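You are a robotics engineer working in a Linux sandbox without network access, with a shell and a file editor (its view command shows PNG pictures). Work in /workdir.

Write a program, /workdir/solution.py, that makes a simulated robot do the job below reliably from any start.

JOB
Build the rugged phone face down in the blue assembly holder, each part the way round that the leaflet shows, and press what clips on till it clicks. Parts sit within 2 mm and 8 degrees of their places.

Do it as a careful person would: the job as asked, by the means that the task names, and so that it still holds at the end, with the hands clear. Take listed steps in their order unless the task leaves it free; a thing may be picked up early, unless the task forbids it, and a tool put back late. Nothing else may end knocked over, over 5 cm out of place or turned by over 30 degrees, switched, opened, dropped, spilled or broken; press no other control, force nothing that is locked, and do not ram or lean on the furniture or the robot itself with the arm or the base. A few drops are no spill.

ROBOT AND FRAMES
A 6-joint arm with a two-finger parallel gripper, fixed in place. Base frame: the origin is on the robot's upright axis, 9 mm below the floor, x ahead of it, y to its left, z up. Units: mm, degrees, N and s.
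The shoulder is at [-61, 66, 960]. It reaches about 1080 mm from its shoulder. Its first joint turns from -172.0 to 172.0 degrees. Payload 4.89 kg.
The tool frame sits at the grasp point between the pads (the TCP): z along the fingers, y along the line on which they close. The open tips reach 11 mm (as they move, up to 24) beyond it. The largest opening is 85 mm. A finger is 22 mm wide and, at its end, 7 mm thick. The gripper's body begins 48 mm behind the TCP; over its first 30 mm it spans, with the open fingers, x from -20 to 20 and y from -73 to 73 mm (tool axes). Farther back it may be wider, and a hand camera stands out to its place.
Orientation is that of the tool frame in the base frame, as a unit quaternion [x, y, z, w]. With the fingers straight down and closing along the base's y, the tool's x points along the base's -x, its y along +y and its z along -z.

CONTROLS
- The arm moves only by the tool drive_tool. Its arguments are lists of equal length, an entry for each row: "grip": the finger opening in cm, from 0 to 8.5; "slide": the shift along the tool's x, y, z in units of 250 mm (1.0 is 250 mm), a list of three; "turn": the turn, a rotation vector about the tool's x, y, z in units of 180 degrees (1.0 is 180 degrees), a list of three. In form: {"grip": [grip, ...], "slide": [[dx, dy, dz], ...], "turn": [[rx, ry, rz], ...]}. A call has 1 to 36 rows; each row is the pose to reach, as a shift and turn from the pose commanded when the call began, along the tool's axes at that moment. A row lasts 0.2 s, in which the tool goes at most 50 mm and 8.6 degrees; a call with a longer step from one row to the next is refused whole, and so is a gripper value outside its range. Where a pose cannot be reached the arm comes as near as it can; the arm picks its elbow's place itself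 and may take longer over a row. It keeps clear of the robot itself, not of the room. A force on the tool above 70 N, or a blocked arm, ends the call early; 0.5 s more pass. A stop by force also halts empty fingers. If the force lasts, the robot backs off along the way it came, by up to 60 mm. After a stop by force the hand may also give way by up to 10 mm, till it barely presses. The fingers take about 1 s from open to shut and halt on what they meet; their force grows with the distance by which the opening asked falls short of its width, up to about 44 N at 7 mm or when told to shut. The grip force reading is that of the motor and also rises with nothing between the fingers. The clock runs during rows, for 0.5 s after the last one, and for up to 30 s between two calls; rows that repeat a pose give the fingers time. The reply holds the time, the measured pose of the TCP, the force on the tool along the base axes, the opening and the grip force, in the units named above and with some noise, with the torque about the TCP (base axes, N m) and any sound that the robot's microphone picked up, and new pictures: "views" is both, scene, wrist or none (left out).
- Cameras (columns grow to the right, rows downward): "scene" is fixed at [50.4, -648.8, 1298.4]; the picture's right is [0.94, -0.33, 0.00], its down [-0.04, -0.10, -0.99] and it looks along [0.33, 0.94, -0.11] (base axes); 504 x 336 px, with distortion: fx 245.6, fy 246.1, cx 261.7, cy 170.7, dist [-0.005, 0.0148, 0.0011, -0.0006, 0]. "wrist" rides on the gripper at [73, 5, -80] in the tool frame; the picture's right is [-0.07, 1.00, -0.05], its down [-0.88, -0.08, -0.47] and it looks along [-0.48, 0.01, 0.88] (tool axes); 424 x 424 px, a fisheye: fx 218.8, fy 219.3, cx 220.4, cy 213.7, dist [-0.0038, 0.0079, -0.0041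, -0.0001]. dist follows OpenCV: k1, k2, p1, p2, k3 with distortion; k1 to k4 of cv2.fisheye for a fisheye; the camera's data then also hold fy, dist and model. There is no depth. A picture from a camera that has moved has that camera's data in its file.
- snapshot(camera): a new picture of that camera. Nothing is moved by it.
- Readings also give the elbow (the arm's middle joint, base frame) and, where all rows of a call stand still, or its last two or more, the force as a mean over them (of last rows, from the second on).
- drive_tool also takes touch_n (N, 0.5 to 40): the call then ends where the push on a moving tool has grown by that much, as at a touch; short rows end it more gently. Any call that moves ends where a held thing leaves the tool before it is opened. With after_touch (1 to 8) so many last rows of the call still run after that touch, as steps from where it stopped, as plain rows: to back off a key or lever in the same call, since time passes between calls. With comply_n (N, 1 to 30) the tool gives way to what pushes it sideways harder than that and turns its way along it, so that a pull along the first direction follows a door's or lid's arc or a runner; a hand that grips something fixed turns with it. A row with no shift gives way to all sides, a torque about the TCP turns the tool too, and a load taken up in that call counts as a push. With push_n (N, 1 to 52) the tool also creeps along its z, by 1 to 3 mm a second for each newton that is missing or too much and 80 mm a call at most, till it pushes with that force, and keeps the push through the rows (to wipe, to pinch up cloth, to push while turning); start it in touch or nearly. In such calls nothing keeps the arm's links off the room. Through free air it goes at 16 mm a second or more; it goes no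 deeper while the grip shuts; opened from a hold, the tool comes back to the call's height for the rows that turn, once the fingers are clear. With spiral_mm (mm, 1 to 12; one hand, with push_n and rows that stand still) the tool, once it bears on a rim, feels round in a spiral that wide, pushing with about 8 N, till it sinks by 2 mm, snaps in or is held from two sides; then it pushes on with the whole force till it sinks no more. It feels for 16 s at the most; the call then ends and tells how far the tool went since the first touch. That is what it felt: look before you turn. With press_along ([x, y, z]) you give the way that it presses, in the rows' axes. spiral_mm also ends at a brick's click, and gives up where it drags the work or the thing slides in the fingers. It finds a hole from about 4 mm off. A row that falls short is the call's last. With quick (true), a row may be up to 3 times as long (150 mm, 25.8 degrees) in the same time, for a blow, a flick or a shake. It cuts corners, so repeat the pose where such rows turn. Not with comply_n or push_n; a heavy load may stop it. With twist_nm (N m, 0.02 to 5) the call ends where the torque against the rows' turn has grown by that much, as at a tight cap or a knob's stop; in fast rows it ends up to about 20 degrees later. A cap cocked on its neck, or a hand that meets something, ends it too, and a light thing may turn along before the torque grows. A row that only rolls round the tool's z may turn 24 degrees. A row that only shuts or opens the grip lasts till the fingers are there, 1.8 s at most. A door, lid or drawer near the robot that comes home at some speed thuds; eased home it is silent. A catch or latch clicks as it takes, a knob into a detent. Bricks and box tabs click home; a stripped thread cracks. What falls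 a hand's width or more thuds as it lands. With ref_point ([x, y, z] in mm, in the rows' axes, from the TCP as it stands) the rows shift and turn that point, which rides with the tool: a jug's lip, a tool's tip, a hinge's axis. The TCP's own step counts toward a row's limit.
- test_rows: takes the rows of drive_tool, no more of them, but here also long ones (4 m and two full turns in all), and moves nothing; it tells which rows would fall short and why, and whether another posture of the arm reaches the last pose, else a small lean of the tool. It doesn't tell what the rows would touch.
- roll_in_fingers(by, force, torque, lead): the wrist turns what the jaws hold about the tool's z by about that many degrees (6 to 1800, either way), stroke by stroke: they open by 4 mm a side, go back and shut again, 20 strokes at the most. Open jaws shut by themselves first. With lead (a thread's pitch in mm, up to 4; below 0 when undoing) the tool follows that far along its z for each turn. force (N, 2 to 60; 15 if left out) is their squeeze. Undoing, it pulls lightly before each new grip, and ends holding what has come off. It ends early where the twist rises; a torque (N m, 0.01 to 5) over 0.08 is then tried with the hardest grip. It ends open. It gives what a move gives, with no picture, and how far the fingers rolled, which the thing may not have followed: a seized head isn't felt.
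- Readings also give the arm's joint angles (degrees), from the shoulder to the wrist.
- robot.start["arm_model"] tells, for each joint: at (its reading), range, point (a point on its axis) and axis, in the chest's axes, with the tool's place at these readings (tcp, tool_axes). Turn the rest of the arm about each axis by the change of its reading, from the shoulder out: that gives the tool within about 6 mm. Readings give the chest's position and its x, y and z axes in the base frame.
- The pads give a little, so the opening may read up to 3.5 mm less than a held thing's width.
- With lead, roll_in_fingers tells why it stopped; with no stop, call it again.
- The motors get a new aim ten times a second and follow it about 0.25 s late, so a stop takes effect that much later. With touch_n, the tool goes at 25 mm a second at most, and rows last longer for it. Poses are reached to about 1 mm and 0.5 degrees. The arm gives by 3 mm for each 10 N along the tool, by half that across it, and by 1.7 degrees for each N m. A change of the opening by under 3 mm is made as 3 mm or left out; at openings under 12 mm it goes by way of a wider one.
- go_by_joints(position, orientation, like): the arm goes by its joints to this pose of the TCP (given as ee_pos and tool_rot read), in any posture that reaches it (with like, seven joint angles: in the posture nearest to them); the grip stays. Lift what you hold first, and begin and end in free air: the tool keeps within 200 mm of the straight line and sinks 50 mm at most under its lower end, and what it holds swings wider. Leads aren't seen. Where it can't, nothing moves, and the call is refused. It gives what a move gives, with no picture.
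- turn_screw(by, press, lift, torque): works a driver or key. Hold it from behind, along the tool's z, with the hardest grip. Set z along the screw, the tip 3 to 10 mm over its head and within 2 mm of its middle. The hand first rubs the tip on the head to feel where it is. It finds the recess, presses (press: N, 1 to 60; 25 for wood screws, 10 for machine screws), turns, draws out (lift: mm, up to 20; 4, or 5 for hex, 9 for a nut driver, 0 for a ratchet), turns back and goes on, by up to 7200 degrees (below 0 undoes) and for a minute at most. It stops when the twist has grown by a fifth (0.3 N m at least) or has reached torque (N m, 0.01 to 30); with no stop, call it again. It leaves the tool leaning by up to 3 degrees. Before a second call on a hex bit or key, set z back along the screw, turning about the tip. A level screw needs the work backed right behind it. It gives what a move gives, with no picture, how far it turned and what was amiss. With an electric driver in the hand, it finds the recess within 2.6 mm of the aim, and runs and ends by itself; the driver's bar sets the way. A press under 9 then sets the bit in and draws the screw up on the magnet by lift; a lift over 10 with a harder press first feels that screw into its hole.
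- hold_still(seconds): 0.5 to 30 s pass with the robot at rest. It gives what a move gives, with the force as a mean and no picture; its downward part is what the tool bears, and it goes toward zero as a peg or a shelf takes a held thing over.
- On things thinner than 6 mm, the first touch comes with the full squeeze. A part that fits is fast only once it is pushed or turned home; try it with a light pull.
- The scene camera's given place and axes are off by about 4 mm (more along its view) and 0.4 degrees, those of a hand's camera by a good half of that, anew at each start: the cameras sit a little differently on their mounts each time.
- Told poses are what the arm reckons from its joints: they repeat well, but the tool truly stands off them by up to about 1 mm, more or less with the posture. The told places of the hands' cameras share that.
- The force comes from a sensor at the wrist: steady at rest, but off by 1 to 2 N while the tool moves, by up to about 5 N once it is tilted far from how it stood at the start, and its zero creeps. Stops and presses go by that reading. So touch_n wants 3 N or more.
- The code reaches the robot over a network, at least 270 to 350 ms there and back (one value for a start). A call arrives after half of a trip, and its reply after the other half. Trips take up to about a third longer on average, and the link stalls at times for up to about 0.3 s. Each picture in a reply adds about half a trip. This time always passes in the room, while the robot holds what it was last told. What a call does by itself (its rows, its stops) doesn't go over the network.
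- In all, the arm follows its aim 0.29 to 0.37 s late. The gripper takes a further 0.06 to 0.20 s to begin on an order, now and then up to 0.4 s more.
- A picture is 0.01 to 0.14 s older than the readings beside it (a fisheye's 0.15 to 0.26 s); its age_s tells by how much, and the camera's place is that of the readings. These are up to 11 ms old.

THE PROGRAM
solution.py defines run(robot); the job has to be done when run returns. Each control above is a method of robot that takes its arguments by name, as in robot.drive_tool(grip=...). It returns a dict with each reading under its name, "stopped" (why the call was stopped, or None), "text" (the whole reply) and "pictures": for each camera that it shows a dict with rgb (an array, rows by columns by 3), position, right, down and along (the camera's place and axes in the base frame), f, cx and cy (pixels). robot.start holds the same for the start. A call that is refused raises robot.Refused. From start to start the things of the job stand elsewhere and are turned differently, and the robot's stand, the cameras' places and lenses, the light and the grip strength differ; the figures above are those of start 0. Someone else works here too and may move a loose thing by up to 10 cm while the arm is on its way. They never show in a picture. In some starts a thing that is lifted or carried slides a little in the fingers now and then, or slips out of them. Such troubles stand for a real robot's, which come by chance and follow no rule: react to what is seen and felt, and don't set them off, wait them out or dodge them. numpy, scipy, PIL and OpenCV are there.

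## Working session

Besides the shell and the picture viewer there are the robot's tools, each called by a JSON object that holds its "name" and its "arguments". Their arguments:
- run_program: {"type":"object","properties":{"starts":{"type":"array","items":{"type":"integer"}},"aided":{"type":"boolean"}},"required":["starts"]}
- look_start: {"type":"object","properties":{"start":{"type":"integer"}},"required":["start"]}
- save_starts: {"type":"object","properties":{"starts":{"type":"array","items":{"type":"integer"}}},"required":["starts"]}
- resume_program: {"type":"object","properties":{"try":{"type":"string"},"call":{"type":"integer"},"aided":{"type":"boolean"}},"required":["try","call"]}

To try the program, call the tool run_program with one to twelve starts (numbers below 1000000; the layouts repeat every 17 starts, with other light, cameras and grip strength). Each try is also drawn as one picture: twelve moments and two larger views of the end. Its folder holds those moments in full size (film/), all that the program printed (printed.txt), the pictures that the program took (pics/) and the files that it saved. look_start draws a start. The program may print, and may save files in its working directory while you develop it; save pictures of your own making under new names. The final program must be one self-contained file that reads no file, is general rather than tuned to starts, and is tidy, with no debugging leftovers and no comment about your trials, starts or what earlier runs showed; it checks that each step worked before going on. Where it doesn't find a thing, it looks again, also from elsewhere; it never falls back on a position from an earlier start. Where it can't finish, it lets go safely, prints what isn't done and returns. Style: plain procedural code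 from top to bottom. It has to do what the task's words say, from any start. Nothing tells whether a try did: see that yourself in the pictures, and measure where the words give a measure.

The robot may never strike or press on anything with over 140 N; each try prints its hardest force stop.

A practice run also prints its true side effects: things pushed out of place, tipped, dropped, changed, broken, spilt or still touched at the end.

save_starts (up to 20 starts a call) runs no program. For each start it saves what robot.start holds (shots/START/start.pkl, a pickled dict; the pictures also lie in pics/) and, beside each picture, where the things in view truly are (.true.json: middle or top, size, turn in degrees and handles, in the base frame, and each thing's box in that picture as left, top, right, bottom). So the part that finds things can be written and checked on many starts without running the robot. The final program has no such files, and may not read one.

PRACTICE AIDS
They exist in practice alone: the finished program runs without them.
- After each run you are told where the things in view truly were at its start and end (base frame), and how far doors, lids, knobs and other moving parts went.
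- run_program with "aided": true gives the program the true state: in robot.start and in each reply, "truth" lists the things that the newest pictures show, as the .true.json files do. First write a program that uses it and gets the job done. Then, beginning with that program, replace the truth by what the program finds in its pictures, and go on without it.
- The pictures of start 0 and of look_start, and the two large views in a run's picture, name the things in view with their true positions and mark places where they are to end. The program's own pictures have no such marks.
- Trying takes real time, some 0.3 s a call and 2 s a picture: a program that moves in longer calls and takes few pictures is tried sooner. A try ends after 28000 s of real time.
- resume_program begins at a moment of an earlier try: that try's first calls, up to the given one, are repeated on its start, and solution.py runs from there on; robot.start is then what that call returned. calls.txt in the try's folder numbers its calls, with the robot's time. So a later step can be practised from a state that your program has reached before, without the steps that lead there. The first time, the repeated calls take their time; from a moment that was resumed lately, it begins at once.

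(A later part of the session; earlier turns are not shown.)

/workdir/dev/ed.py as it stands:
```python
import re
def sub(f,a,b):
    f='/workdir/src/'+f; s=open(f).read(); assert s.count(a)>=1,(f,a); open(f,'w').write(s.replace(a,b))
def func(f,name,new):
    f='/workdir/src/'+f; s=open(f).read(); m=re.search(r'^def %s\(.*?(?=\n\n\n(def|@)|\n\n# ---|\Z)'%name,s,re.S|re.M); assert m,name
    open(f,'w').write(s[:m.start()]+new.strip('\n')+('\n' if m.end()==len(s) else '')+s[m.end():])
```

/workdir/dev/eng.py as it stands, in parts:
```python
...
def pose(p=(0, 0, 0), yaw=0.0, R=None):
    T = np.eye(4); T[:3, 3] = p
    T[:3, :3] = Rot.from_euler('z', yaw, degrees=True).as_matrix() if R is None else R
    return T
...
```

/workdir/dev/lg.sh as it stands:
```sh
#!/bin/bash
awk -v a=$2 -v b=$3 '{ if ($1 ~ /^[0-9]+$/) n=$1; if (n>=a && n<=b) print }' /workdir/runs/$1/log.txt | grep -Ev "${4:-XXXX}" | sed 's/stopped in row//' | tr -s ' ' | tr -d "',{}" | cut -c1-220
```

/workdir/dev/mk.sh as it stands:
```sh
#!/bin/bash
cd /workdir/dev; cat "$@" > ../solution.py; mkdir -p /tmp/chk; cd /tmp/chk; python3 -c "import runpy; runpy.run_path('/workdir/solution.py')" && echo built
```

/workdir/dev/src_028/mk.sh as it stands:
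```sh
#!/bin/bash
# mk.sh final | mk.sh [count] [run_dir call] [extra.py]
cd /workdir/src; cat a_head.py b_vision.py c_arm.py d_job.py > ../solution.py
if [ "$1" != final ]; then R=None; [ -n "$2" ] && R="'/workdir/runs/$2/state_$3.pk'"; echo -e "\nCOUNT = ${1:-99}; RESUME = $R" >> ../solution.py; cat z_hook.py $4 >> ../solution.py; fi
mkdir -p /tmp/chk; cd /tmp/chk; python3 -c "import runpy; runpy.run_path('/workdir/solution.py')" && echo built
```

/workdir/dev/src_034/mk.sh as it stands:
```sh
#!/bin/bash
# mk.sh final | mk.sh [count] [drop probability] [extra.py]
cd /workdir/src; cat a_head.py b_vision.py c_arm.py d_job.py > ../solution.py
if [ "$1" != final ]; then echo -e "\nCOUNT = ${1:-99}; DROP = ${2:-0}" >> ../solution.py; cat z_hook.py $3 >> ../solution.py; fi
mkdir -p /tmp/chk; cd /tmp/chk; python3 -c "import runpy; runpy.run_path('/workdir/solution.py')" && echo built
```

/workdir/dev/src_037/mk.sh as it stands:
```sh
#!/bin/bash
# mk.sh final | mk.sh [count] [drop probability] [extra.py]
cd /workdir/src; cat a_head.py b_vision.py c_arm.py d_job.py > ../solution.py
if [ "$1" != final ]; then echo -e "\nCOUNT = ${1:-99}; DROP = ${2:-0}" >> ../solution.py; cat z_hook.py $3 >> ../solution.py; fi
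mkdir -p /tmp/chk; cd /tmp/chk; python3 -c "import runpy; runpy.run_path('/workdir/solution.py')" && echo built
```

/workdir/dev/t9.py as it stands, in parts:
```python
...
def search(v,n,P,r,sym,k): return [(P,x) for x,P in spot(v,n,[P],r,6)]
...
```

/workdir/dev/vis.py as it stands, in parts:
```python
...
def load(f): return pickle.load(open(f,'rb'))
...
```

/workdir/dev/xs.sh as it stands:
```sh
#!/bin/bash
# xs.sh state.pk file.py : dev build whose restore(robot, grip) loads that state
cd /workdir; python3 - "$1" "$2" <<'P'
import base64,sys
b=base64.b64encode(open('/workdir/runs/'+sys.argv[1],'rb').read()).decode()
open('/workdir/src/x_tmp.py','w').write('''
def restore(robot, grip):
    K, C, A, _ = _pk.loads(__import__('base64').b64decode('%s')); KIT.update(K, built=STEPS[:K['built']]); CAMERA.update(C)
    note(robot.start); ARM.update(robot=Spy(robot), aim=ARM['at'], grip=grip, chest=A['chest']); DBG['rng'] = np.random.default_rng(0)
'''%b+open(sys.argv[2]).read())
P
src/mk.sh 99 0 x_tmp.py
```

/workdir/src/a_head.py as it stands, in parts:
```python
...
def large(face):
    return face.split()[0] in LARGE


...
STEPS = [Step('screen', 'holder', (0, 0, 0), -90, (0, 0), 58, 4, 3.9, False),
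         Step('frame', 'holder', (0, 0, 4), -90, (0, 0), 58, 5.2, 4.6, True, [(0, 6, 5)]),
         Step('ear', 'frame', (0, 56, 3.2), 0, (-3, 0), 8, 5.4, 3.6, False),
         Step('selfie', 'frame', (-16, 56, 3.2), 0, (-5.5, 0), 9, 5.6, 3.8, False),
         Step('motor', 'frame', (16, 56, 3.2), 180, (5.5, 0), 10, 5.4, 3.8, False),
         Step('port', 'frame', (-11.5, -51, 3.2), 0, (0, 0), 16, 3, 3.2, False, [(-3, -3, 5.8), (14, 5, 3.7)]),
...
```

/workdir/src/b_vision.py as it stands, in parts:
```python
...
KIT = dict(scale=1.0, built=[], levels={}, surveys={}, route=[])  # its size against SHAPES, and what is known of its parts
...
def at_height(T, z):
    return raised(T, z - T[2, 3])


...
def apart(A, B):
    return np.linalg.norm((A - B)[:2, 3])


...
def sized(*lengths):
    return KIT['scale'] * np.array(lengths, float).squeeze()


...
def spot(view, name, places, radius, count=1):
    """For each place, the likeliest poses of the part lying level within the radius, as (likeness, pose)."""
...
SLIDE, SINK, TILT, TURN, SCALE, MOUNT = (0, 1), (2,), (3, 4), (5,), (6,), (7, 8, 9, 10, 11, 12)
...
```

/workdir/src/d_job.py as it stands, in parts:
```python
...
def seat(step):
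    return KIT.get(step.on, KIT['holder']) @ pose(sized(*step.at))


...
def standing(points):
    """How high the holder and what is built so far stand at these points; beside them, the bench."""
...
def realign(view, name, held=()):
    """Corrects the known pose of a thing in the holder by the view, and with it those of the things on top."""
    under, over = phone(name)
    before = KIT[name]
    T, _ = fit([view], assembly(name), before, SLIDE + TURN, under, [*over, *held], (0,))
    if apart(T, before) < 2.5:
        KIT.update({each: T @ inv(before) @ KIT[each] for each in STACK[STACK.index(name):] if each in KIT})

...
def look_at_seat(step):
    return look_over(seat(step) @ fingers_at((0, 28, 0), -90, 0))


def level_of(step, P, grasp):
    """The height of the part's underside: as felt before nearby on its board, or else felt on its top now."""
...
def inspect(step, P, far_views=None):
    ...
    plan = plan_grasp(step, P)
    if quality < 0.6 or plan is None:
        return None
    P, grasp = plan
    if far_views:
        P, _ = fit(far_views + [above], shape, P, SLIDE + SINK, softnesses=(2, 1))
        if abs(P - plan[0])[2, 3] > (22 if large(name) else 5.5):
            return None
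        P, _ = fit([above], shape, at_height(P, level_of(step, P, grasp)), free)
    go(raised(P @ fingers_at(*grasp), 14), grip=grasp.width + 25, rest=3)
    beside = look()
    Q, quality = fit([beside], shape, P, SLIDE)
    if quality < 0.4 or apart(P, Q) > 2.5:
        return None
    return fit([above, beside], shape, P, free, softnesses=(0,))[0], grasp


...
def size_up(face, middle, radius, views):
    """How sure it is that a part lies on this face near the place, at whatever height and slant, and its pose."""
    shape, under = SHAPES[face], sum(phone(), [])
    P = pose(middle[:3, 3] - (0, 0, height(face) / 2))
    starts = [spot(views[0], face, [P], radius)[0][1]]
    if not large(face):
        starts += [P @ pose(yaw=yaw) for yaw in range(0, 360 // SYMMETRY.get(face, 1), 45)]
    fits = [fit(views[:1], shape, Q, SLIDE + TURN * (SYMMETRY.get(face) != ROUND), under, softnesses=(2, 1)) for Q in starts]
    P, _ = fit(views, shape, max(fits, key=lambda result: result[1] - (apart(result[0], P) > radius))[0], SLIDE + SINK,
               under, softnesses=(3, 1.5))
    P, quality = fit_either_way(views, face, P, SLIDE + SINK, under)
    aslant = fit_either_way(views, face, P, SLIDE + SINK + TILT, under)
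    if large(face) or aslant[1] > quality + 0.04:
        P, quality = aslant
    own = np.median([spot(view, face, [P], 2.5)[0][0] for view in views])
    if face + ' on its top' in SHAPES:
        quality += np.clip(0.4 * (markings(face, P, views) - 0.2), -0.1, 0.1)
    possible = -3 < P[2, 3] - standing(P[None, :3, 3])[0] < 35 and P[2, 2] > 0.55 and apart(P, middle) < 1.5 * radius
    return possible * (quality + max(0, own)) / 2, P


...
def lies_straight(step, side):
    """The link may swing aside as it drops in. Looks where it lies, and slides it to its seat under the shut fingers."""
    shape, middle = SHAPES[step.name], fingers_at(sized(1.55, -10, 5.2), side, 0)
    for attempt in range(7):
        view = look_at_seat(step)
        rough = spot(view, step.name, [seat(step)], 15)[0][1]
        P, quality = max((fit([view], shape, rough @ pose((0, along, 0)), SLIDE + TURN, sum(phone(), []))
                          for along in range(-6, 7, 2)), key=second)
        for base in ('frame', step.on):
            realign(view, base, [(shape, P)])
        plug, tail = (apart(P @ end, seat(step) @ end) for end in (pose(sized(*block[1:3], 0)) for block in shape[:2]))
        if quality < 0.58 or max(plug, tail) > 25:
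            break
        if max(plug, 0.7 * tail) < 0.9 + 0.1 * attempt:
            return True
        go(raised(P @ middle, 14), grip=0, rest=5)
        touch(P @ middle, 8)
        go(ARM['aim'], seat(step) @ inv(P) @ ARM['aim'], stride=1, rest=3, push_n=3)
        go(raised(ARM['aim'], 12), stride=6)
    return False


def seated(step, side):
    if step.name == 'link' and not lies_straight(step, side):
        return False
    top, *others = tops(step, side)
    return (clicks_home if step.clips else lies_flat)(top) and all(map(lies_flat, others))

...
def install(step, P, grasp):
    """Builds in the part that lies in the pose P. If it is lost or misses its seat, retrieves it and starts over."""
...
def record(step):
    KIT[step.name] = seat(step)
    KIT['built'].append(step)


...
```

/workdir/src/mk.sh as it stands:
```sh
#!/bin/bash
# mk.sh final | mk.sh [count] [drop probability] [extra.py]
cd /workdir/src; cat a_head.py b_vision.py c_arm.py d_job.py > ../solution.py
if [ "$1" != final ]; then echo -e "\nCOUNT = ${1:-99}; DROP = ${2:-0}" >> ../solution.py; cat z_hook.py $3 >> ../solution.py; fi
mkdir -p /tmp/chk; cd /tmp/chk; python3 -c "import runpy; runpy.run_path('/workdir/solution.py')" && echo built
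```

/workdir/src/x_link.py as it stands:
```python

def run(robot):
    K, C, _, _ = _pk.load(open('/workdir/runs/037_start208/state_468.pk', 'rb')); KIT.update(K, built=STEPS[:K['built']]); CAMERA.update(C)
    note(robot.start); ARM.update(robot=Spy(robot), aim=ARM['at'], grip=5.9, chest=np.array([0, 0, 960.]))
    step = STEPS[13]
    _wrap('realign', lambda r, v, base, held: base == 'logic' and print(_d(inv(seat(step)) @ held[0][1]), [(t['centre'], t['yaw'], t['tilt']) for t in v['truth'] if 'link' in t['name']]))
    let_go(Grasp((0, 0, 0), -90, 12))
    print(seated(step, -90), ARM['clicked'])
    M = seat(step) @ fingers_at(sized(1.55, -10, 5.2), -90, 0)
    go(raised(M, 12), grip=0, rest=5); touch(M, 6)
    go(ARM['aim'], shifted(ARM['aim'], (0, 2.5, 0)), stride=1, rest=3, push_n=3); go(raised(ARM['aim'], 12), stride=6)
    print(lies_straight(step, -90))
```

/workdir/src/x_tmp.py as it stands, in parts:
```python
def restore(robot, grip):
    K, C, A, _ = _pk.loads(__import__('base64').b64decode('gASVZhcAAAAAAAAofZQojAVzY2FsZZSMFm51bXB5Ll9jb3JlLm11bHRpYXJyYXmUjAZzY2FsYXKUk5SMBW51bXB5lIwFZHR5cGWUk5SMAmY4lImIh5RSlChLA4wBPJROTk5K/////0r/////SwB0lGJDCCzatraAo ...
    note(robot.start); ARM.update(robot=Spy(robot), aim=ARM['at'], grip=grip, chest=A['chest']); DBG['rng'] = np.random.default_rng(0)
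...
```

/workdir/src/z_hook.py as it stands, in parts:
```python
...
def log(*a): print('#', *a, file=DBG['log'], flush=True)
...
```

```bash
cd /workdir && dev/lg.sh 046_start216 336 347; echo; dev/lg.sh 046_start212 106 114; echo; dev/lg.sh 046_start212 440 456; echo; dev/lg.sh 046_start215 484 500
```

```text
336 inspect/look_over/travel 704.1 [766.7 231.2 809.0] F [0.32 -0.25 0.11] gap 85.0 85.3 0.1 
337 inspect/look_over PIC
# spot 0.77
# fit1(0.33 0.08 0.00 y4.5) q0.73
# fit3(0.79 1.51 -1.11 y0.0) q0.71
# fit1(-0.79 -1.17 0.00 y-59.3) q0.70
338 inspect 708.6 [722.3 235.6 789.8] F [0.39 -0.12 -0.01] gap 37.8 38.0 0.0 
339 inspect PIC
# fit1(-0.17 0.34 0.00 y-0.0) q0.78
# fit2(-0.07 0.07 0.00 y-0.1) q0.73
# @339 plan (724.5 232.1 749.5 y-145.0) s-90 l0
340 pick 710.9 touch_n: 4 [722.6 235.6 785.5] F [0.38 0.12 0.26] gap 19.8 19.9 0.0 
341 pick 712.9 touch_n: 4 [722.1 235.5 775.9] F [0.0 0.1 0.4] gap 19.8 19.9 0.1 
342 pick/settle 714.8 [722.2 235.5 775.8] F [-0.1 -0.1 0.4] gap 19.8 19.9 0.0 
343 pick 716.8 [722.2 235.5 775.8] F [0.38 0.21 0.32] gap 6.8 17.6 43.1 
344 pick 718.5 [722.2 235.5 775.8] F [0.39 0.19 0.24] gap 19.8 19.9 0.1 
345 pick 720.3 [722.0 235.2 805.7] F [0.5 -0.4 -0.7] gap 19.8 19.9 0.0 
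# @345 PICKFAIL
346 retrieve/track_down/survey/look_down 723.5 [724.3 158.6 807.0] F [0.0 0.5 0.3] gap 85.0 85.3 0.1 
347 retrieve/track_down/survey/look_down PIC

106 inspect 203.7 [674.2 437.5 781.5] F [0.17 0.32 -0.08] gap 82.7 85.1 0.1 
107 inspect PIC
# fit1(0.02 -0.00 0.00 y-0.0) q0.86
# fit2(0.01 0.01 0.00 y-0.0) q0.88
# @107 plan (674.7 437.5 747.8 y-90.5) s-90 l0
108 pick 205.9 touch_n: 4 [674.2 437.4 778.3] F [-0.19 0.47 0.03] gap 64.7 65.2 0.0 
109 pick 208.1 touch_n: 4 [674.6 437.4 768.1] F [-0.6 -0.1 0.4] gap 64.7 65.2 0.1 
110 pick 210.2 [674.4 437.5 767.5] F [-0.3 0.38 0.81] gap 51.7 57.7 42.9 
111 pick 212.0 [674.4 437.6 779.5] F [0.3 0.3 -0.3] gap 51.7 51.5 0.0 2: the held thing left the tool; the commanded pose is now the measured one
112 pick 213.9 [674.4 437.6 779.6] F [0.25 0.35 -0.29] gap 64.7 64.7 0.1 
113 pick 215.7 [674.0 437.5 810.0] F [0.3 0.3 -0.5] gap 64.7 64.7 0.1 
# @113 PICKFAIL
114 retrieve/track_down/survey/look_down 219.2 [674.1 364.4 855.1] F [-0.1 0.6 -0.3] gap 85.0 85.1 0.0 

440 pick 902.7 [700.6 -99.0 785.2] F [-0.1 0.2 -0.3] gap 7.9 14.0 39.4 
# picked gap 14.0
441 place/carry/travel 908.3 [784.7 226.9 786.8] F [0.02 -0.01 0.38] gap 7.9 14.0 39.7 
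442 place PIC
# fit1(-0.09 -0.12 0.00 y-0.1) q0.40
# fit1(0.06 0.02 0.00 y-0.0) q0.82
443 place/settle 910.9 [785.0 226.9 785.8] F [0.1 0.0 -0.1] gap 7.9 14.0 38.7 
444 place/settle 912.9 [784.7 226.7 785.6] F [-0.5 0.0 0.2] gap 7.9 8.4 0.1 4: the held thing left the tool; the commanded pose is now the measured one
445 place 914.9 touch_n: 3 [784.9 226.8 784.1] F [-0.1 -0.1 0.9] gap 7.9 8.4 0.0 6: TOUCH
446 place 916.8 push_n: 1.5 [784.9 226.8 784.2] F [-0.24 0.02 1.29] gap 7.9 8.4 0.0 
447 place/let_go 918.6 [784.8 227.0 783.2] F [-0.55 0.06 0.49] gap 17.9 17.6 0.0 
448 place/let_go 920.2 [784.8 226.8 798.7] F [-0.5 0.0 -0.3] gap 17.9 17.6 0.1 
# @448 placed
449 seated/clicks_home 922.2 [784.8 226.7 794.1] F [-0.38 0.09 -0.07] gap 0.0 0.0 47.4 
450 seated/clicks_home/touch 923.4 [784.6 226.7 788.9] F [-0.1 0.3 0.1] gap 0.0 0.0 47.2 
451 seated/clicks_home/touch 925.8 touch_n: 3 [784.9 227.1 783.9] F [-0.2 0.0 1.0] gap 0.0 0.0 48.7 8: TOUCH
# touch 0.98
452 seated/clicks_home 928.8 push_n: 8 [784.0 226.9 783.1] F [-0.09 0.04 7.61] gap 0.0 0.0 48.8 
453 seated/clicks_home 931.8 push_n: 13 [784.3 226.8 782.4] F [-0.53 -0.11 12.98] gap 0.0 0.0 49.1 heard: snap
454 seated/clicks_home 935.0 push_n: 3 [784.4 226.7 782.7] F [-0.5 -0.39 3.13] gap 0.0 0.0 48.6 
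455 seated/clicks_home 936.6 [784.2 226.6 796.8] F [0.3 -0.1 -1.1] gap 0.0 0.0 46.8 
# click13
# STATE reader 455 wall 936 cpu 113
456 look_at_seat/look_over/travel 938.8 [869.7 203.4 808.5] F [0.01 -0.06 0.11] gap 85.0 85.1 0.1 

484 place PIC
# fit1(0.02 0.02 0.00 y-0.0) q0.33
# fit1(-0.00 -0.18 0.00 y0.0) q0.79
485 place/settle 989.1 [683.1 380.2 775.9] F [1.2 -0.6 0.4] gap 37.5 43.0 23.3 
486 place/settle 990.8 [682.6 380.4 775.4] F [1.2 -0.8 0.6] gap 37.5 43.0 23.3 
487 place/settle 992.6 [682.0 380.0 775.0] F [0.4 -0.4 0.1] gap 37.5 43.0 22.8 
488 place/settle 994.7 [683.0 379.9 775.2] F [1.0 -0.8 0.3] gap 37.5 37.1 0.1 4: the held thing left the tool; the commanded pose is now the measured one
489 place 996.5 touch_n: 3 [683.0 379.9 774.4] F [1.2 -0.8 1.0] gap 37.5 37.1 0.0 5: TOUCH
490 place 998.5 push_n: 1.5 [683.0 379.9 774.5] F [0.8 -0.49 1.19] gap 37.5 37.1 0.1 
491 place/let_go 1000.2 [683.0 379.8 773.5] F [0.58 -0.62 0.19] gap 47.5 47.2 0.0 
492 place/let_go 1001.8 [683.1 379.9 788.6] F [0.6 -0.2 -0.1] gap 47.5 47.2 0.0 
# @492 placed
493 seated/lies_flat 1003.8 [666.7 391.4 784.9] F [0.98 -0.8 0.24] gap 0.0 0.0 35.3 
494 seated/lies_flat/touch 1004.9 [666.7 391.3 779.5] F [1.3 -0.4 1.1] gap 0.0 0.0 34.8 
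495 seated/lies_flat/touch 1007.3 touch_n: 3 [666.5 391.5 775.5] F [1.2 -0.5 0.8] gap 0.0 0.0 36.4 8: TOUCH
# touch 0.02
496 seated/lies_flat 1008.7 [666.6 391.5 787.7] F [0.9 -0.7 0.1] gap 0.0 0.0 34.7 
497 seated/lies_flat 1010.8 [699.2 368.2 785.3] F [0.89 0.17 0.55] gap 0.0 0.0 35.0 
498 seated/lies_flat/touch 1011.9 [699.2 368.1 779.3] F [1.2 -0.4 0.5] gap 0.0 0.0 35.1 
499 seated/lies_flat/touch 1014.0 touch_n: 3 [699.3 368.2 775.4] F [0.4 -0.7 1.2] gap 0.0 0.0 35.5 6: TOUCH
# touch -0.08
500 seated/lies_flat 1015.5 [699.2 368.3 787.8] F [0.8 -1.0 -0.4] gap 0.0 0.0 34.7 
# STATE battery 500 wall 993 cpu 109
```

```bash
cd /workdir && rm src/x_link.py src/x_link2.py src/x_tmp.py && cd dev && python3 - <<'P'
from ed import *
sub('d_job.py',"""        rough = spot(view, step.name, [seat(step)], 15)[0][1]
""","""        rough = spot(view, step.name, [seat(step)], 15)[0][1]
        if rough[:3, 1] @ seat(step)[:3, 1] < 0:  # its ends are easily mistaken for each other
            rough = rough @ pose(sized(3.1, 0, 0), 180)
""")
sub('d_job.py',"""    possible = -3 < P[2, 3] - standing(P[None, :3, 3])[0] < 35 and P[2, 2] > 0.55 and apart(P, middle) < 1.5 * radius
""","""    aloft = P[2, 3] - standing(P[None, :3, 3])[0]
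    possible = (-7 if large(face) else -3) < aloft < 35 and P[2, 2] > 0.55 and apart(P, middle) < 1.5 * radius
""")
sub('d_job.py',"at_height(P, level_of(step, P, grasp)), free)","at_height(P, level_of(step, P, grasp)), SLIDE)")
P
python3 - <<'P'
import re,glob
# yaw changes of the fits within inspect, per part
for d in sorted(glob.glob('/workdir/runs/03[467]_*')+glob.glob('/workdir/runs/046*')):
    t=open(d+'/log.txt').read()
    for m in re.finditer(r'# spot ([\d.]+)\n(.*?)# @(\d+) (plan|REJECT)',t,re.S):
        ys=[float(y) for y in re.findall(r'# fit\d\(.* y(-?[\d.]+)\)',m.group(2))]
        nm=re.search(r'# STATE (\w+)',t[m.end():])
        if ys and max(map(abs,ys))>12 and m.group(4)=='plan' and nm and nm.group(1) not in ('port','logic','battery'): print(d[-12:],m.group(3),nm.group(1),m.group(1),ys)
P
```

```text
046_start216 339 large 0.77 [4.5, 0.0, -59.3, -0.0, -0.1]
```

```bash
cd /workdir/dev && cat > mkstate.py <<'P'
from new import *
import pickle
# mkstate.py RUN/state_N.pk built : a small state with so many parts built (nominal seats)
f,n=sys.argv[1],int(sys.argv[2]); K,C,A,c=pickle.load(open('/workdir/runs/'+f,'rb')); KIT.update(K,built=STEPS[:K['built']],outset=[])
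for s in STEPS[K['built']:n]: record(s)
pickle.dump((dict(KIT,built=n),C,A,c),open('/workdir/runs/'+f.split('/')[0]+'/state_x.pk','wb'))
P
python3 mkstate.py 046_start221/state_125.pk 13 && cat > /tmp/x1.py <<'P'
def run(robot):
    restore(robot, 16); step = STEPS[13]; KIT['outset'] = []
    try:
        view = look_at_seat(step._replace(at=(0, 0, 0))); realign(view, 'frame'); realign(view, 'logic')
        print(seated(step, -90) or install(step, seat(step), None))
    except Exception as e:
        import traceback; print('CRASH', repr(e)[:150], [(f.name, f.lineno) for f in traceback.extract_tb(e.__traceback__)][-4:])
P
./xs.sh 046_start221/state_x.pk /tmp/x1.py
```

```text
built
```

{"name": "resume_program", "arguments": {"try": "046_start221", "call": 493, "aided": true}}

```text
start 221: the program ran to its end; ended at 1109 s after 14 calls; force stops 0; side effects: none; picture: runs/047_start221/film.png
truly, at the start (base frame, mm): touch screen module middle [572.0, 721.0, 764.0], turned -89.0 degrees; logic board middle [712.0, 726.0, 763.0], turned -69.0 degrees; ringer speaker middle [691.0, 108.0, 765.0], turned 88.0 degrees; green port board middle [647.0, 253.0, 765.0], turned 106.0 degrees; rugged phone battery middle [710.0, 636.0, 765.0], turned -89.0 degrees; metal mid frame middle [573.0, 634.0, 764.0], turned -89.0 degrees; copper shield can middle [745.0, 157.0, 764.0], turned -90.0 degrees; orange link strip middle [711.0, 551.0, 764.0], turned -89.0 degrees; orange back shell middle [574.0, 547.0, 767.0], turned -89.0 degrees; black lens guard middle [645.0, 182.0, 764.0], turned -90.0 degrees
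truly, at the end (base frame, mm): touch screen module middle [674.0, 379.0, 761.0], turned -86.0 degrees; ear speaker middle [730.0, 382.0, 769.0], turned -86.0 degrees; ringer speaker middle [625.0, 362.0, 769.0], turned 94.0 degrees; green port board middle [623.0, 387.0, 769.0], turned -86.0 degrees; rugged phone battery middle [660.0, 378.0, 769.0], turned -86.0 degrees; metal mid frame middle [674.0, 379.0, 765.0], turned -86.0 degrees; orange back shell middle [574.0, 547.0, 767.0], turned -89.0 degrees; black lens guard middle [645.0, 182.0, 764.0], turned -90.0 degrees; black rubber bumper middle [594.0, 253.0, 764.0], turned -86.0 degrees; black rubber bumper middle [595.0, 207.0, 764.0], turned -90.0 degrees; black rubber bumper middle [595.0, 158.0, 764.0], turned -90.0 degrees; module board middle [670.0, 182.0, 755.0], turned -90.0 degrees; phone parts board middle [628.0, 635.0, 759.0], turned -89.0 degrees; leaflet middle [939.0, 488.0, 883.0], turned -89.0 degrees; square microscope column middle [632.0, -46.0, 773.0], turned -86.0 degrees
True
```

```bash
cd /workdir && ls runs/047_start221 runs/047_start221/pics; grep -E '^#' runs/047_start221/log.txt | grep -v fit; cat dev/vis.py; for d in runs/032* runs/033* runs/036*; do echo $d $(ls $d/*.pkl | wc -l) $(grep -c PIC $d/log.txt); done; nproc
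```

```text
runs/047_start221:
calls.txt
film
film.png
log.txt
p0002.pkl
p0004.pkl
pics
printed.txt
solution.py

runs/047_start221/pics:
550_wrist.json
550_wrist.png
552_wrist.json
552_wrist.png
# board(0.19 0.12 0.00 y-0.3)
# link(-0.28 0.29 0.00 y-1.1)
# touch 1.04
# click8
# touch -0.45
import numpy as np, cv2, pickle
from scipy.spatial.transform import Rotation as Rot
def rz(a): return Rot.from_euler('z', a, degrees=True).as_matrix()
def load(f): return pickle.load(open(f,'rb'))
def project(pic, P):
    d = np.asarray(P,float) - pic['position']
    x, y, z = d @ pic['right'], d @ pic['down'], d @ pic['along']
    r = np.hypot(x, y) + 1e-9; t = np.arctan2(r, z); k = pic['dist']; t2=t*t
    td = t * (1 + t2*(k[0] + t2*(k[1] + t2*(k[2] + t2*k[3]))))
    return np.stack([pic['cx'] + pic['f'] * td * x / r, pic['cy'] + pic['fy'] * td * y / r], -1)
def ray(pic, uv):
    uv=np.asarray(uv,float)
    x=(uv[...,0]-pic['cx'])/pic['f']; y=(uv[...,1]-pic['cy'])/pic['fy']; td=np.hypot(x,y)+1e-12; t=td.copy(); k=pic['dist']
    for _ in range(5):
        t2=t*t; t=td/(1 + t2*(k[0] + t2*(k[1] + t2*(k[2] + t2*k[3]))))
    s=np.sin(t)/td
    return (s*x)[...,None]*pic['right']+(s*y)[...,None]*pic['down']+np.cos(t)[...,None]*pic['along']
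def plane(pic, o, ex, ey, w, h, res, interp=cv2.INTER_CUBIC):
    a=(np.arange(int(round(w/res)))+.5)*res-w/2; b=(np.arange(int(round(h/res)))+.5)*res-h/2
    P=np.array(o,float)+a[None,:,None]*np.array(ex,float)+b[:,None,None]*np.array(ey,float)
    uv=project(pic,P).astype(np.float32)
    return cv2.remap(pic['rgb'],uv[...,0],uv[...,1],interp)
def top(pic,o,yaw,w,h,res):
    # picture right = thing's x axis, picture up = thing's y axis
    R=rz(yaw); return plane(pic,o,R[:,0],-R[:,1],w,h,res)
def save(n,im): cv2.imwrite('/workdir/pics/'+n+'.png',np.clip(im,0,255).astype(np.uint8)[...,::-1] if im.ndim==3 else np.clip(im,0,255).astype(np.uint8))
def grid(ims,nc,pad=2):
    h=max(i.shape[0] for i in ims)+pad; w=max(i.shape[1] for i in ims)+pad; nr=(len(ims)+nc-1)//nc
    G=np.zeros((nr*h,nc*w,3),np.uint8)
    for k,i in enumerate(ims):
        if i.ndim==2: i=np.dstack([i]*3)
        G[(k//nc)*h:(k//nc)*h+i.shape[0],(k%nc)*w:(k%nc)*w+i.shape[1]]=np.clip(i,0,255)
    return G
def label(im,t,s=0.45):
    im=np.ascontiguousarray(np.clip(im,0,255).astype(np.uint8)); cv2.putText(im,t,(3,13),0,s,(0,0,0),3); cv2.putText(im,t,(3,13),0,s,(255,255,0),1); return im
runs/032_start0 1574 1625
runs/032_start11 256 264
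runs/032_start15 1612 1645
runs/032_start5 1243 1266
runs/033_start1 351 363
runs/033_start13 266 280
runs/033_start4 288 288
runs/033_start8 278 289
runs/036_start103 159 159
runs/036_start106 189 189
runs/036_start107 189 189
runs/036_start110 150 150
runs/036_start111 152 152
runs/036_start113 152 152
runs/036_start115 152 152
runs/036_start116 148 148
2
```

```bash
cd /workdir && rm -rf runs/032_start*/p*.pkl && cp -r src dev/src_047 && src/mk.sh 99 0.3
```

```text
built
```

{"name": "run_program", "arguments": {"starts": [224,225,226,227,228,229,230,231], "aided": true}}

```text
start 224: the program ran to its end; ended at 3086 s after 1315 calls; force stops 0; side effects: none; picture: runs/048_start224/film.png
truly, at the start (base frame, mm): touch screen module middle [660.0, 572.0, 751.0], turned -89.0 degrees; logic board middle [794.0, 578.0, 751.0], turned 75.0 degrees; ringer speaker middle [759.0, -43.0, 753.0], turned 75.0 degrees; rugged phone battery middle [794.0, 491.0, 752.0], turned -89.0 degrees; metal mid frame middle [662.0, 488.0, 752.0], turned -89.0 degrees; copper shield can middle [815.0, 2.0, 753.0], turned -95.0 degrees; orange link strip middle [795.0, 409.0, 752.0], turned -89.0 degrees; orange back shell middle [664.0, 405.0, 754.0], turned -89.0 degrees; black lens guard middle [712.0, 38.0, 753.0], turned -95.0 degrees
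truly, at the end (base frame, mm): touch screen module middle [759.0, 239.0, 748.0], turned -96.0 degrees; logic board middle [788.0, 237.0, 755.0], turned -96.0 degrees; coin motor middle [811.0, 218.0, 756.0], turned -2.0 degrees; ringer speaker middle [709.0, 232.0, 756.0], turned -96.0 degrees; green port board middle [711.0, 256.0, 756.0], turned -97.0 degrees; rugged phone battery middle [746.0, 241.0, 756.0], turned -96.0 degrees; metal mid frame middle [759.0, 239.0, 753.0], turned -96.0 degrees; blue wide camera middle [796.0, 236.0, 758.0], turned 84.0 degrees; copper shield can middle [790.0, 221.0, 757.0], turned -96.0 degrees; white card reader middle [781.0, 252.0, 757.0], turned 83.0 degrees; orange link strip middle [759.0, 257.0, 758.0], turned -127.0 degrees; orange back shell middle [707.0, 331.0, 741.0], turned -88.0 degrees; black lens guard middle [712.0, 38.0, 753.0], turned -95.0 degrees; black rubber bumper middle [668.0, 123.0, 753.0], turned -100.0 degrees; black rubber bumper middle [662.0, 69.0, 753.0], turned -95.0 degrees; black rubber bumper middle [658.0, 18.0, 753.0], turned -95.0 degrees
Not built in: shell, guard, bumper, bumper, bumper, bumper

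start 225: the program ran to its end; ended at 2257 s after 1023 calls; force stops 0; side effects: none; picture: runs/048_start225/film.png
truly, at the start (base frame, mm): touch screen module middle [561.0, 670.0, 746.0], turned -86.0 degrees; logic board middle [692.0, 679.0, 745.0], turned 105.0 degrees; ringer speaker middle [650.0, 79.0, 748.0], turned -113.0 degrees; green port board middle [619.0, 246.0, 748.0], turned 89.0 degrees; rugged phone battery middle [701.0, 593.0, 747.0], turned -86.0 degrees; metal mid frame middle [566.0, 584.0, 746.0], turned -86.0 degrees; large camera middle [716.0, 229.0, 748.0], turned -106.0 degrees; copper shield can middle [704.0, 125.0, 747.0], turned -98.0 degrees; white card reader middle [697.0, 73.0, 747.0], turned -98.0 degrees; orange link strip middle [707.0, 508.0, 746.0], turned -86.0 degrees; orange back shell middle [571.0, 499.0, 749.0], turned -86.0 degrees; black lens guard middle [608.0, 165.0, 747.0], turned -98.0 degrees; phone parts board middle [620.0, 588.0, 741.0], turned -86.0 degrees
truly, at the end (base frame, mm): touch screen module middle [703.0, 359.0, 743.0], turned -89.0 degrees; logic board middle [734.0, 359.0, 749.0], turned -90.0 degrees; ringer speaker middle [653.0, 344.0, 751.0], turned 91.0 degrees; green port board middle [652.0, 369.0, 751.0], turned -90.0 degrees; rugged phone battery middle [689.0, 359.0, 751.0], turned -89.0 degrees; metal mid frame middle [703.0, 359.0, 747.0], turned -89.0 degrees; copper shield can middle [737.0, 343.0, 752.0], turned -90.0 degrees; orange link strip middle [690.0, 361.0, 752.0], turned -90.0 degrees; orange back shell middle [567.0, 584.0, 742.0], turned -86.0 degrees; black lens guard middle [608.0, 165.0, 747.0], turned -98.0 degrees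; black rubber bumper middle [569.0, 250.0, 748.0], turned -98.0 degrees; black rubber bumper middle [561.0, 198.0, 748.0], turned -98.0 degrees; black rubber bumper middle [672.0, 235.0, 748.0], turned -84.0 degrees; phone parts board middle [620.0, 588.0, 741.0], turned -86.0 degrees; module board middle [633.0, 161.0, 738.0], turned -98.0 degrees
Not built in: shell, guard, bumper, bumper, bumper, bumper

start 226: the program ran to its end; ended at 2088 s after 981 calls; force stops 0; side effects: none; picture: runs/048_start226/film.png
truly, at the start (base frame, mm): touch screen module middle [593.0, 706.0, 751.0], turned -74.0 degrees; logic board middle [717.0, 741.0, 750.0], turned -74.0 degrees; ringer speaker middle [788.0, 135.0, 752.0], turned -95.0 degrees; green port board middle [690.0, 265.0, 752.0], turned -65.0 degrees; rugged phone battery middle [739.0, 662.0, 752.0], turned -74.0 degrees; metal mid frame middle [615.0, 627.0, 751.0], turned -74.0 degrees; copper shield can middle [826.0, 198.0, 751.0], turned -75.0 degrees; orange link strip middle [761.0, 584.0, 751.0], turned -74.0 degrees; orange back shell middle [637.0, 548.0, 754.0], turned -74.0 degrees; black lens guard middle [713.0, 194.0, 751.0], turned -75.0 degrees; square microscope column middle [685.0, 3.0, 764.0], turned -85.0 degrees; module board middle [739.0, 201.0, 743.0], turned -75.0 degrees; black column foot middle [619.0, -121.0, 763.0], turned -85.0 degrees; stand parts board middle [747.0, -70.0, 744.0], turned -85.0 degrees; white focus mount middle [749.0, -109.0, 771.0], turned -85.0 degrees; stereo microscope head middle [873.0, -90.0, 798.0], turned -85.0 degrees
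truly, at the end (base frame, mm): metal mid frame middle [723.0, 423.0, 752.0], turned -84.0 degrees; orange back shell middle [723.0, 423.0, 759.0], turned -85.0 degrees; black lens guard middle [760.0, 433.0, 765.0], turned 95.0 degrees; black rubber bumper middle [774.0, 447.0, 765.0], turned -55.0 degrees; black rubber bumper middle [672.0, 399.0, 765.0], turned -70.0 degrees; black rubber bumper middle [669.0, 437.0, 765.0], turned -73.0 degrees; black rubber bumper middle [777.0, 409.0, 765.0], turned -92.0 degrees; leaflet middle [1009.0, 475.0, 874.0], turned -94.0 degrees; module board middle [739.0, 201.0, 743.0], turned -75.0 degrees; phone parts board middle [665.0, 641.0, 746.0], turned -74.0 degrees; square microscope column middle [685.0, 3.0, 764.0], turned -85.0 degrees
The phone is built.

start 227: the program ran to its end; ended at 3093 s after 1424 calls; force stops 0; side effects: none; picture: runs/048_start227/film.png
truly, at the start (base frame, mm): touch screen module middle [486.0, 649.0, 759.0], turned -86.0 degrees; logic board middle [618.0, 660.0, 758.0], turned 114.0 degrees; ringer speaker middle [601.0, 77.0, 760.0], turned -91.0 degrees; green port board middle [553.0, 235.0, 760.0], turned -91.0 degrees; rugged phone battery middle [621.0, 577.0, 760.0], turned -86.0 degrees; metal mid frame middle [493.0, 567.0, 759.0], turned -86.0 degrees; large camera middle [654.0, 234.0, 760.0], turned -84.0 degrees; copper shield can middle [653.0, 126.0, 760.0], turned 109.0 degrees; white card reader middle [602.0, 177.0, 760.0], turned 82.0 degrees; orange link strip middle [627.0, 497.0, 759.0], turned -86.0 degrees; orange back shell middle [499.0, 486.0, 762.0], turned -86.0 degrees; black lens guard middle [552.0, 156.0, 760.0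], turned -91.0 degrees; square microscope column middle [581.0, -57.0, 772.0], turned -87.0 degrees; white focus mount middle [640.0, -172.0, 779.0], turned -87.0 degrees; stand parts board middle [640.0, -133.0, 753.0], turned -87.0 degrees; stereo microscope head middle [765.0, -158.0, 806.0], turned -87.0 degrees
truly, at the end (base frame, mm): orange back shell middle [636.0, 361.0, 768.0], turned -87.0 degrees; black lens guard middle [672.0, 369.0, 773.0], turned -87.0 degrees; black rubber bumper middle [582.0, 377.0, 773.0], turned 106.0 degrees; black rubber bumper middle [687.0, 382.0, 773.0], turned 95.0 degrees; black rubber bumper middle [584.0, 339.0, 773.0], turned -98.0 degrees; black rubber bumper middle [689.0, 345.0, 773.0], turned 59.0 degrees; leaflet middle [899.0, 455.0, 881.0], turned -91.0 degrees; module board middle [577.0, 156.0, 751.0], turned -91.0 degrees; phone parts board middle [544.0, 571.0, 754.0], turned -86.0 degrees; square microscope column middle [581.0, -57.0, 772.0], turned -87.0 degrees
The phone is built.

start 228: the program ran to its end; ended at 3867 s after 1697 calls; force stops 0; side effects: none; picture: runs/048_start228/film.png
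truly, at the start (base frame, mm): touch screen module middle [547.0, 758.0, 760.0], turned 94.0 degrees; logic board middle [686.0, 766.0, 759.0], turned -88.0 degrees; green port board middle [631.0, 290.0, 761.0], turned -109.0 degrees; rugged phone battery middle [687.0, 680.0, 761.0], turned -87.0 degrees; metal mid frame middle [555.0, 673.0, 760.0], turned -87.0 degrees; orange link strip middle [691.0, 598.0, 760.0], turned -87.0 degrees; orange back shell middle [559.0, 589.0, 763.0], turned 93.0 degrees; black lens guard middle [651.0, 216.0, 761.0], turned -79.0 degrees; black column foot middle [547.0, -76.0, 770.0], turned -87.0 degrees; square microscope column middle [615.0, 41.0, 771.0], turned -87.0 degrees; white focus mount middle [672.0, -69.0, 778.0], turned -87.0 degrees; stand parts board middle [672.0, -32.0, 753.0], turned -87.0 degrees; stereo microscope head middle [791.0, -55.0, 804.0], turned -87.0 degrees; microscope base middle [693.0, -248.0, 754.0], turned -87.0 degrees; module board middle [678.0, 221.0, 752.0], turned -79.0 degrees
truly, at the end (base frame, mm): touch screen module middle [667.0, 462.0, 757.0], turned -87.0 degrees; logic board middle [697.0, 463.0, 763.0], turned -87.0 degrees; ear speaker middle [721.0, 465.0, 765.0], turned 93.0 degrees; ringer speaker middle [619.0, 446.0, 765.0], turned 93.0 degrees; green port board middle [617.0, 470.0, 765.0], turned -87.0 degrees; rugged phone battery middle [654.0, 461.0, 765.0], turned -87.0 degrees; metal mid frame middle [667.0, 462.0, 761.0], turned -87.0 degrees; large camera middle [704.0, 479.0, 767.0], turned -87.0 degrees; blue wide camera middle [705.0, 464.0, 767.0], turned 93.0 degrees; copper shield can middle [701.0, 448.0, 766.0], turned -87.0 degrees; white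 card reader middle [688.0, 478.0, 766.0], turned -87.0 degrees; orange link strip middle [654.0, 463.0, 766.0], turned -87.0 degrees; orange back shell middle [555.0, 673.0, 756.0], turned 94.0 degrees; black lens guard middle [651.0, 216.0, 761.0], turned -79.0 degrees; black rubber bumper middle [587.0, 281.0, 761.0], turned -102.0 degrees; black rubber bumper middle [594.0, 230.0, 761.0], turned -79.0 degrees
Not built in: shell, guard, bumper, bumper, bumper, bumper

start 229: the program ran to its end; ended at 2978 s after 1369 calls; force stops 0; side effects: none; picture: runs/048_start229/film.png
truly, at the start (base frame, mm): touch screen module middle [676.0, 523.0, 750.0], turned -91.0 degrees; logic board middle [809.0, 524.0, 749.0], turned -95.0 degrees; ringer speaker middle [666.0, -75.0, 750.0], turned 70.0 degrees; green port board middle [722.0, 75.0, 750.0], turned 26.0 degrees; rugged phone battery middle [811.0, 435.0, 751.0], turned -91.0 degrees; metal mid frame middle [675.0, 437.0, 750.0], turned -91.0 degrees; copper shield can middle [737.0, -65.0, 750.0], turned -131.0 degrees; white card reader middle [704.0, -103.0, 750.0], turned -131.0 degrees; orange link strip middle [810.0, 350.0, 750.0], turned -91.0 degrees; orange back shell middle [674.0, 350.0, 753.0], turned -91.0 degrees; black lens guard middle [676.0, 20.0, 750.0], turned -131.0 degrees; module board middle [695.0, 4.0, 741.0], turned -131.0 degrees; phone parts board middle [729.0, 436.0, 745.0], turned -91.0 degrees
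truly, at the end (base frame, mm): touch screen module middle [766.0, 211.0, 747.0], turned -95.0 degrees; metal mid frame middle [766.0, 211.0, 751.0], turned -95.0 degrees; orange back shell middle [766.0, 211.0, 759.0], turned -95.0 degrees; black lens guard middle [806.0, 215.0, 764.0], turned -95.0 degrees; black rubber bumper middle [709.0, 196.0, 765.0], turned 101.0 degrees; black rubber bumper middle [713.0, 236.0, 765.0], turned -133.0 degrees; black rubber bumper middle [823.0, 226.0, 765.0], turned 159.0 degrees; black rubber bumper middle [820.0, 187.0, 765.0], turned -150.0 degrees; leaflet middle [1012.0, 100.0, 862.0], turned -87.0 degrees; module board middle [695.0, 4.0, 741.0], turned -131.0 degrees; phone parts board middle [729.0, 436.0, 745.0], turned -91.0 degrees; square microscope column middle [654.0, -192.0, 763.0], turned -95.0 degrees
The phone is built.

start 230: the program ran to its end; ended at 540 s after 257 calls; force stops 0; side effects: none; picture: runs/048_start230/film.png
truly, at the start (base frame, mm): touch screen module middle [710.0, 601.0, 752.0], turned -91.0 degrees; logic board middle [839.0, 600.0, 752.0], turned 71.0 degrees; ringer speaker middle [767.0, 67.0, 753.0], turned 109.0 degrees; green port board middle [691.0, 196.0, 753.0], turned 80.0 degrees; rugged phone battery middle [836.0, 517.0, 753.0], turned -91.0 degrees; metal mid frame middle [709.0, 519.0, 753.0], turned -91.0 degrees; orange link strip middle [835.0, 437.0, 753.0], turned -91.0 degrees; orange back shell middle [707.0, 438.0, 755.0], turned -91.0 degrees; black lens guard middle [699.0, 129.0, 753.0], turned -81.0 degrees; square microscope column middle [651.0, -76.0, 765.0], turned -96.0 degrees; black column foot middle [562.0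, -183.0, 764.0], turned -96.0 degrees; white focus mount middle [691.0, -198.0, 772.0], turned -96.0 degrees; stand parts board middle [697.0, -159.0, 746.0], turned -96.0 degrees; stereo microscope head middle [814.0, -203.0, 798.0], turned -96.0 degrees; module board middle [727.0, 134.0, 744.0], turned -81.0 degrees
truly, at the end (base frame, mm): touch screen module middle [771.0, 329.0, 749.0], turned -96.0 degrees; logic board middle [839.0, 600.0, 752.0], turned 71.0 degrees; red selfie camera middle [630.0, 188.0, 753.0], turned -71.0 degrees; ear speaker middle [751.0, 160.0, 753.0], turned 85.0 degrees; ringer speaker middle [767.0, 67.0, 753.0], turned 109.0 degrees; green port board middle [691.0, 196.0, 753.0], turned 80.0 degrees; rugged phone battery middle [836.0, 517.0, 753.0], turned -91.0 degrees; metal mid frame middle [709.0, 520.0, 753.0], turned -92.0 degrees; large camera middle [819.0, 78.0, 753.0], turned 74.0 degrees; blue wide camera middle [806.0, 170.0, 753.0], turned -81.0 degrees; copper shield can middle [814.0, 125.0, 753.0], turned -81.0 degrees; white card reader middle [799.0, 218.0, 753.0], turned 177.0 degrees; orange link strip middle [835.0, 437.0, 753.0], turned -91.0 degrees; orange back shell middle [708.0, 438.0, 755.0], turned -91.0 degrees; black lens guard middle [699.0, 129.0, 753.0], turned -81.0 degrees; module board middle [727.0, 134.0, 744.0], turned -81.0 degrees
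Not built in: frame, ear, selfie, motor, port, ringer, logic, large, wide, reader, shield, battery, link, shell, guard, bumper, bumper, bumper, bumper

start 231: the program ran to its end; ended at 2586 s after 1135 calls; force stops 0; side effects: none; picture: runs/048_start231/film.png
truly, at the start (base frame, mm): touch screen module middle [761.0, 503.0, 755.0], turned -102.0 degrees; logic board middle [893.0, 469.0, 755.0], turned 84.0 degrees; ringer speaker middle [800.0, -122.0, 757.0], turned -98.0 degrees; green port board middle [707.0, 9.0, 757.0], turned 126.0 degrees; rugged phone battery middle [875.0, 391.0, 756.0], turned -102.0 degrees; metal mid frame middle [743.0, 419.0, 756.0], turned -102.0 degrees; orange link strip middle [858.0, 310.0, 756.0], turned -102.0 degrees; orange back shell middle [726.0, 336.0, 758.0], turned -102.0 degrees; black column foot middle [571.0, -354.0, 767.0], turned -97.0 degrees; square microscope column middle [665.0, -242.0, 768.0], turned -97.0 degrees; stand parts board middle [712.0, -329.0, 749.0], turned -97.0 degrees; white focus mount middle [706.0, -369.0, 776.0], turned -97.0 degrees; microscope base middle [697.0, -546.0, 750.0], turned -97.0 degrees
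truly, at the end (base frame, mm): touch screen module middle [788.0, 159.0, 752.0], turned -97.0 degrees; logic board middle [819.0, 156.0, 759.0], turned -96.0 degrees; red selfie camera middle [844.0, 168.0, 760.0], turned -96.0 degrees; ear speaker middle [843.0, 152.0, 760.0], turned 84.0 degrees; ringer speaker middle [737.0, 151.0, 760.0], turned -96.0 degrees; green port board middle [740.0, 176.0, 760.0], turned -96.0 degrees; rugged phone battery middle [775.0, 160.0, 760.0], turned -96.0 degrees; metal mid frame middle [788.0, 159.0, 757.0], turned -96.0 degrees; large camera middle [829.0, 170.0, 762.0], turned -96.0 degrees; blue wide camera middle [827.0, 155.0, 762.0], turned -97.0 degrees; copper shield can middle [820.0, 140.0, 762.0], turned -97.0 degrees; white card reader middle [812.0, 172.0, 762.0], turned -97.0 degrees; orange link strip middle [775.0, 163.0, 762.0], turned -97.0 degrees; orange back shell middle [740.0, 420.0, 751.0], turned -101.0 degrees; black lens guard middle [730.0, -65.0, 757.0], turned -75.0 degrees; black rubber bumper middle [661.0, -6.0, 757.0], turned 112.0 degrees
Not built in: shell, guard, bumper, bumper, bumper, bumper
```

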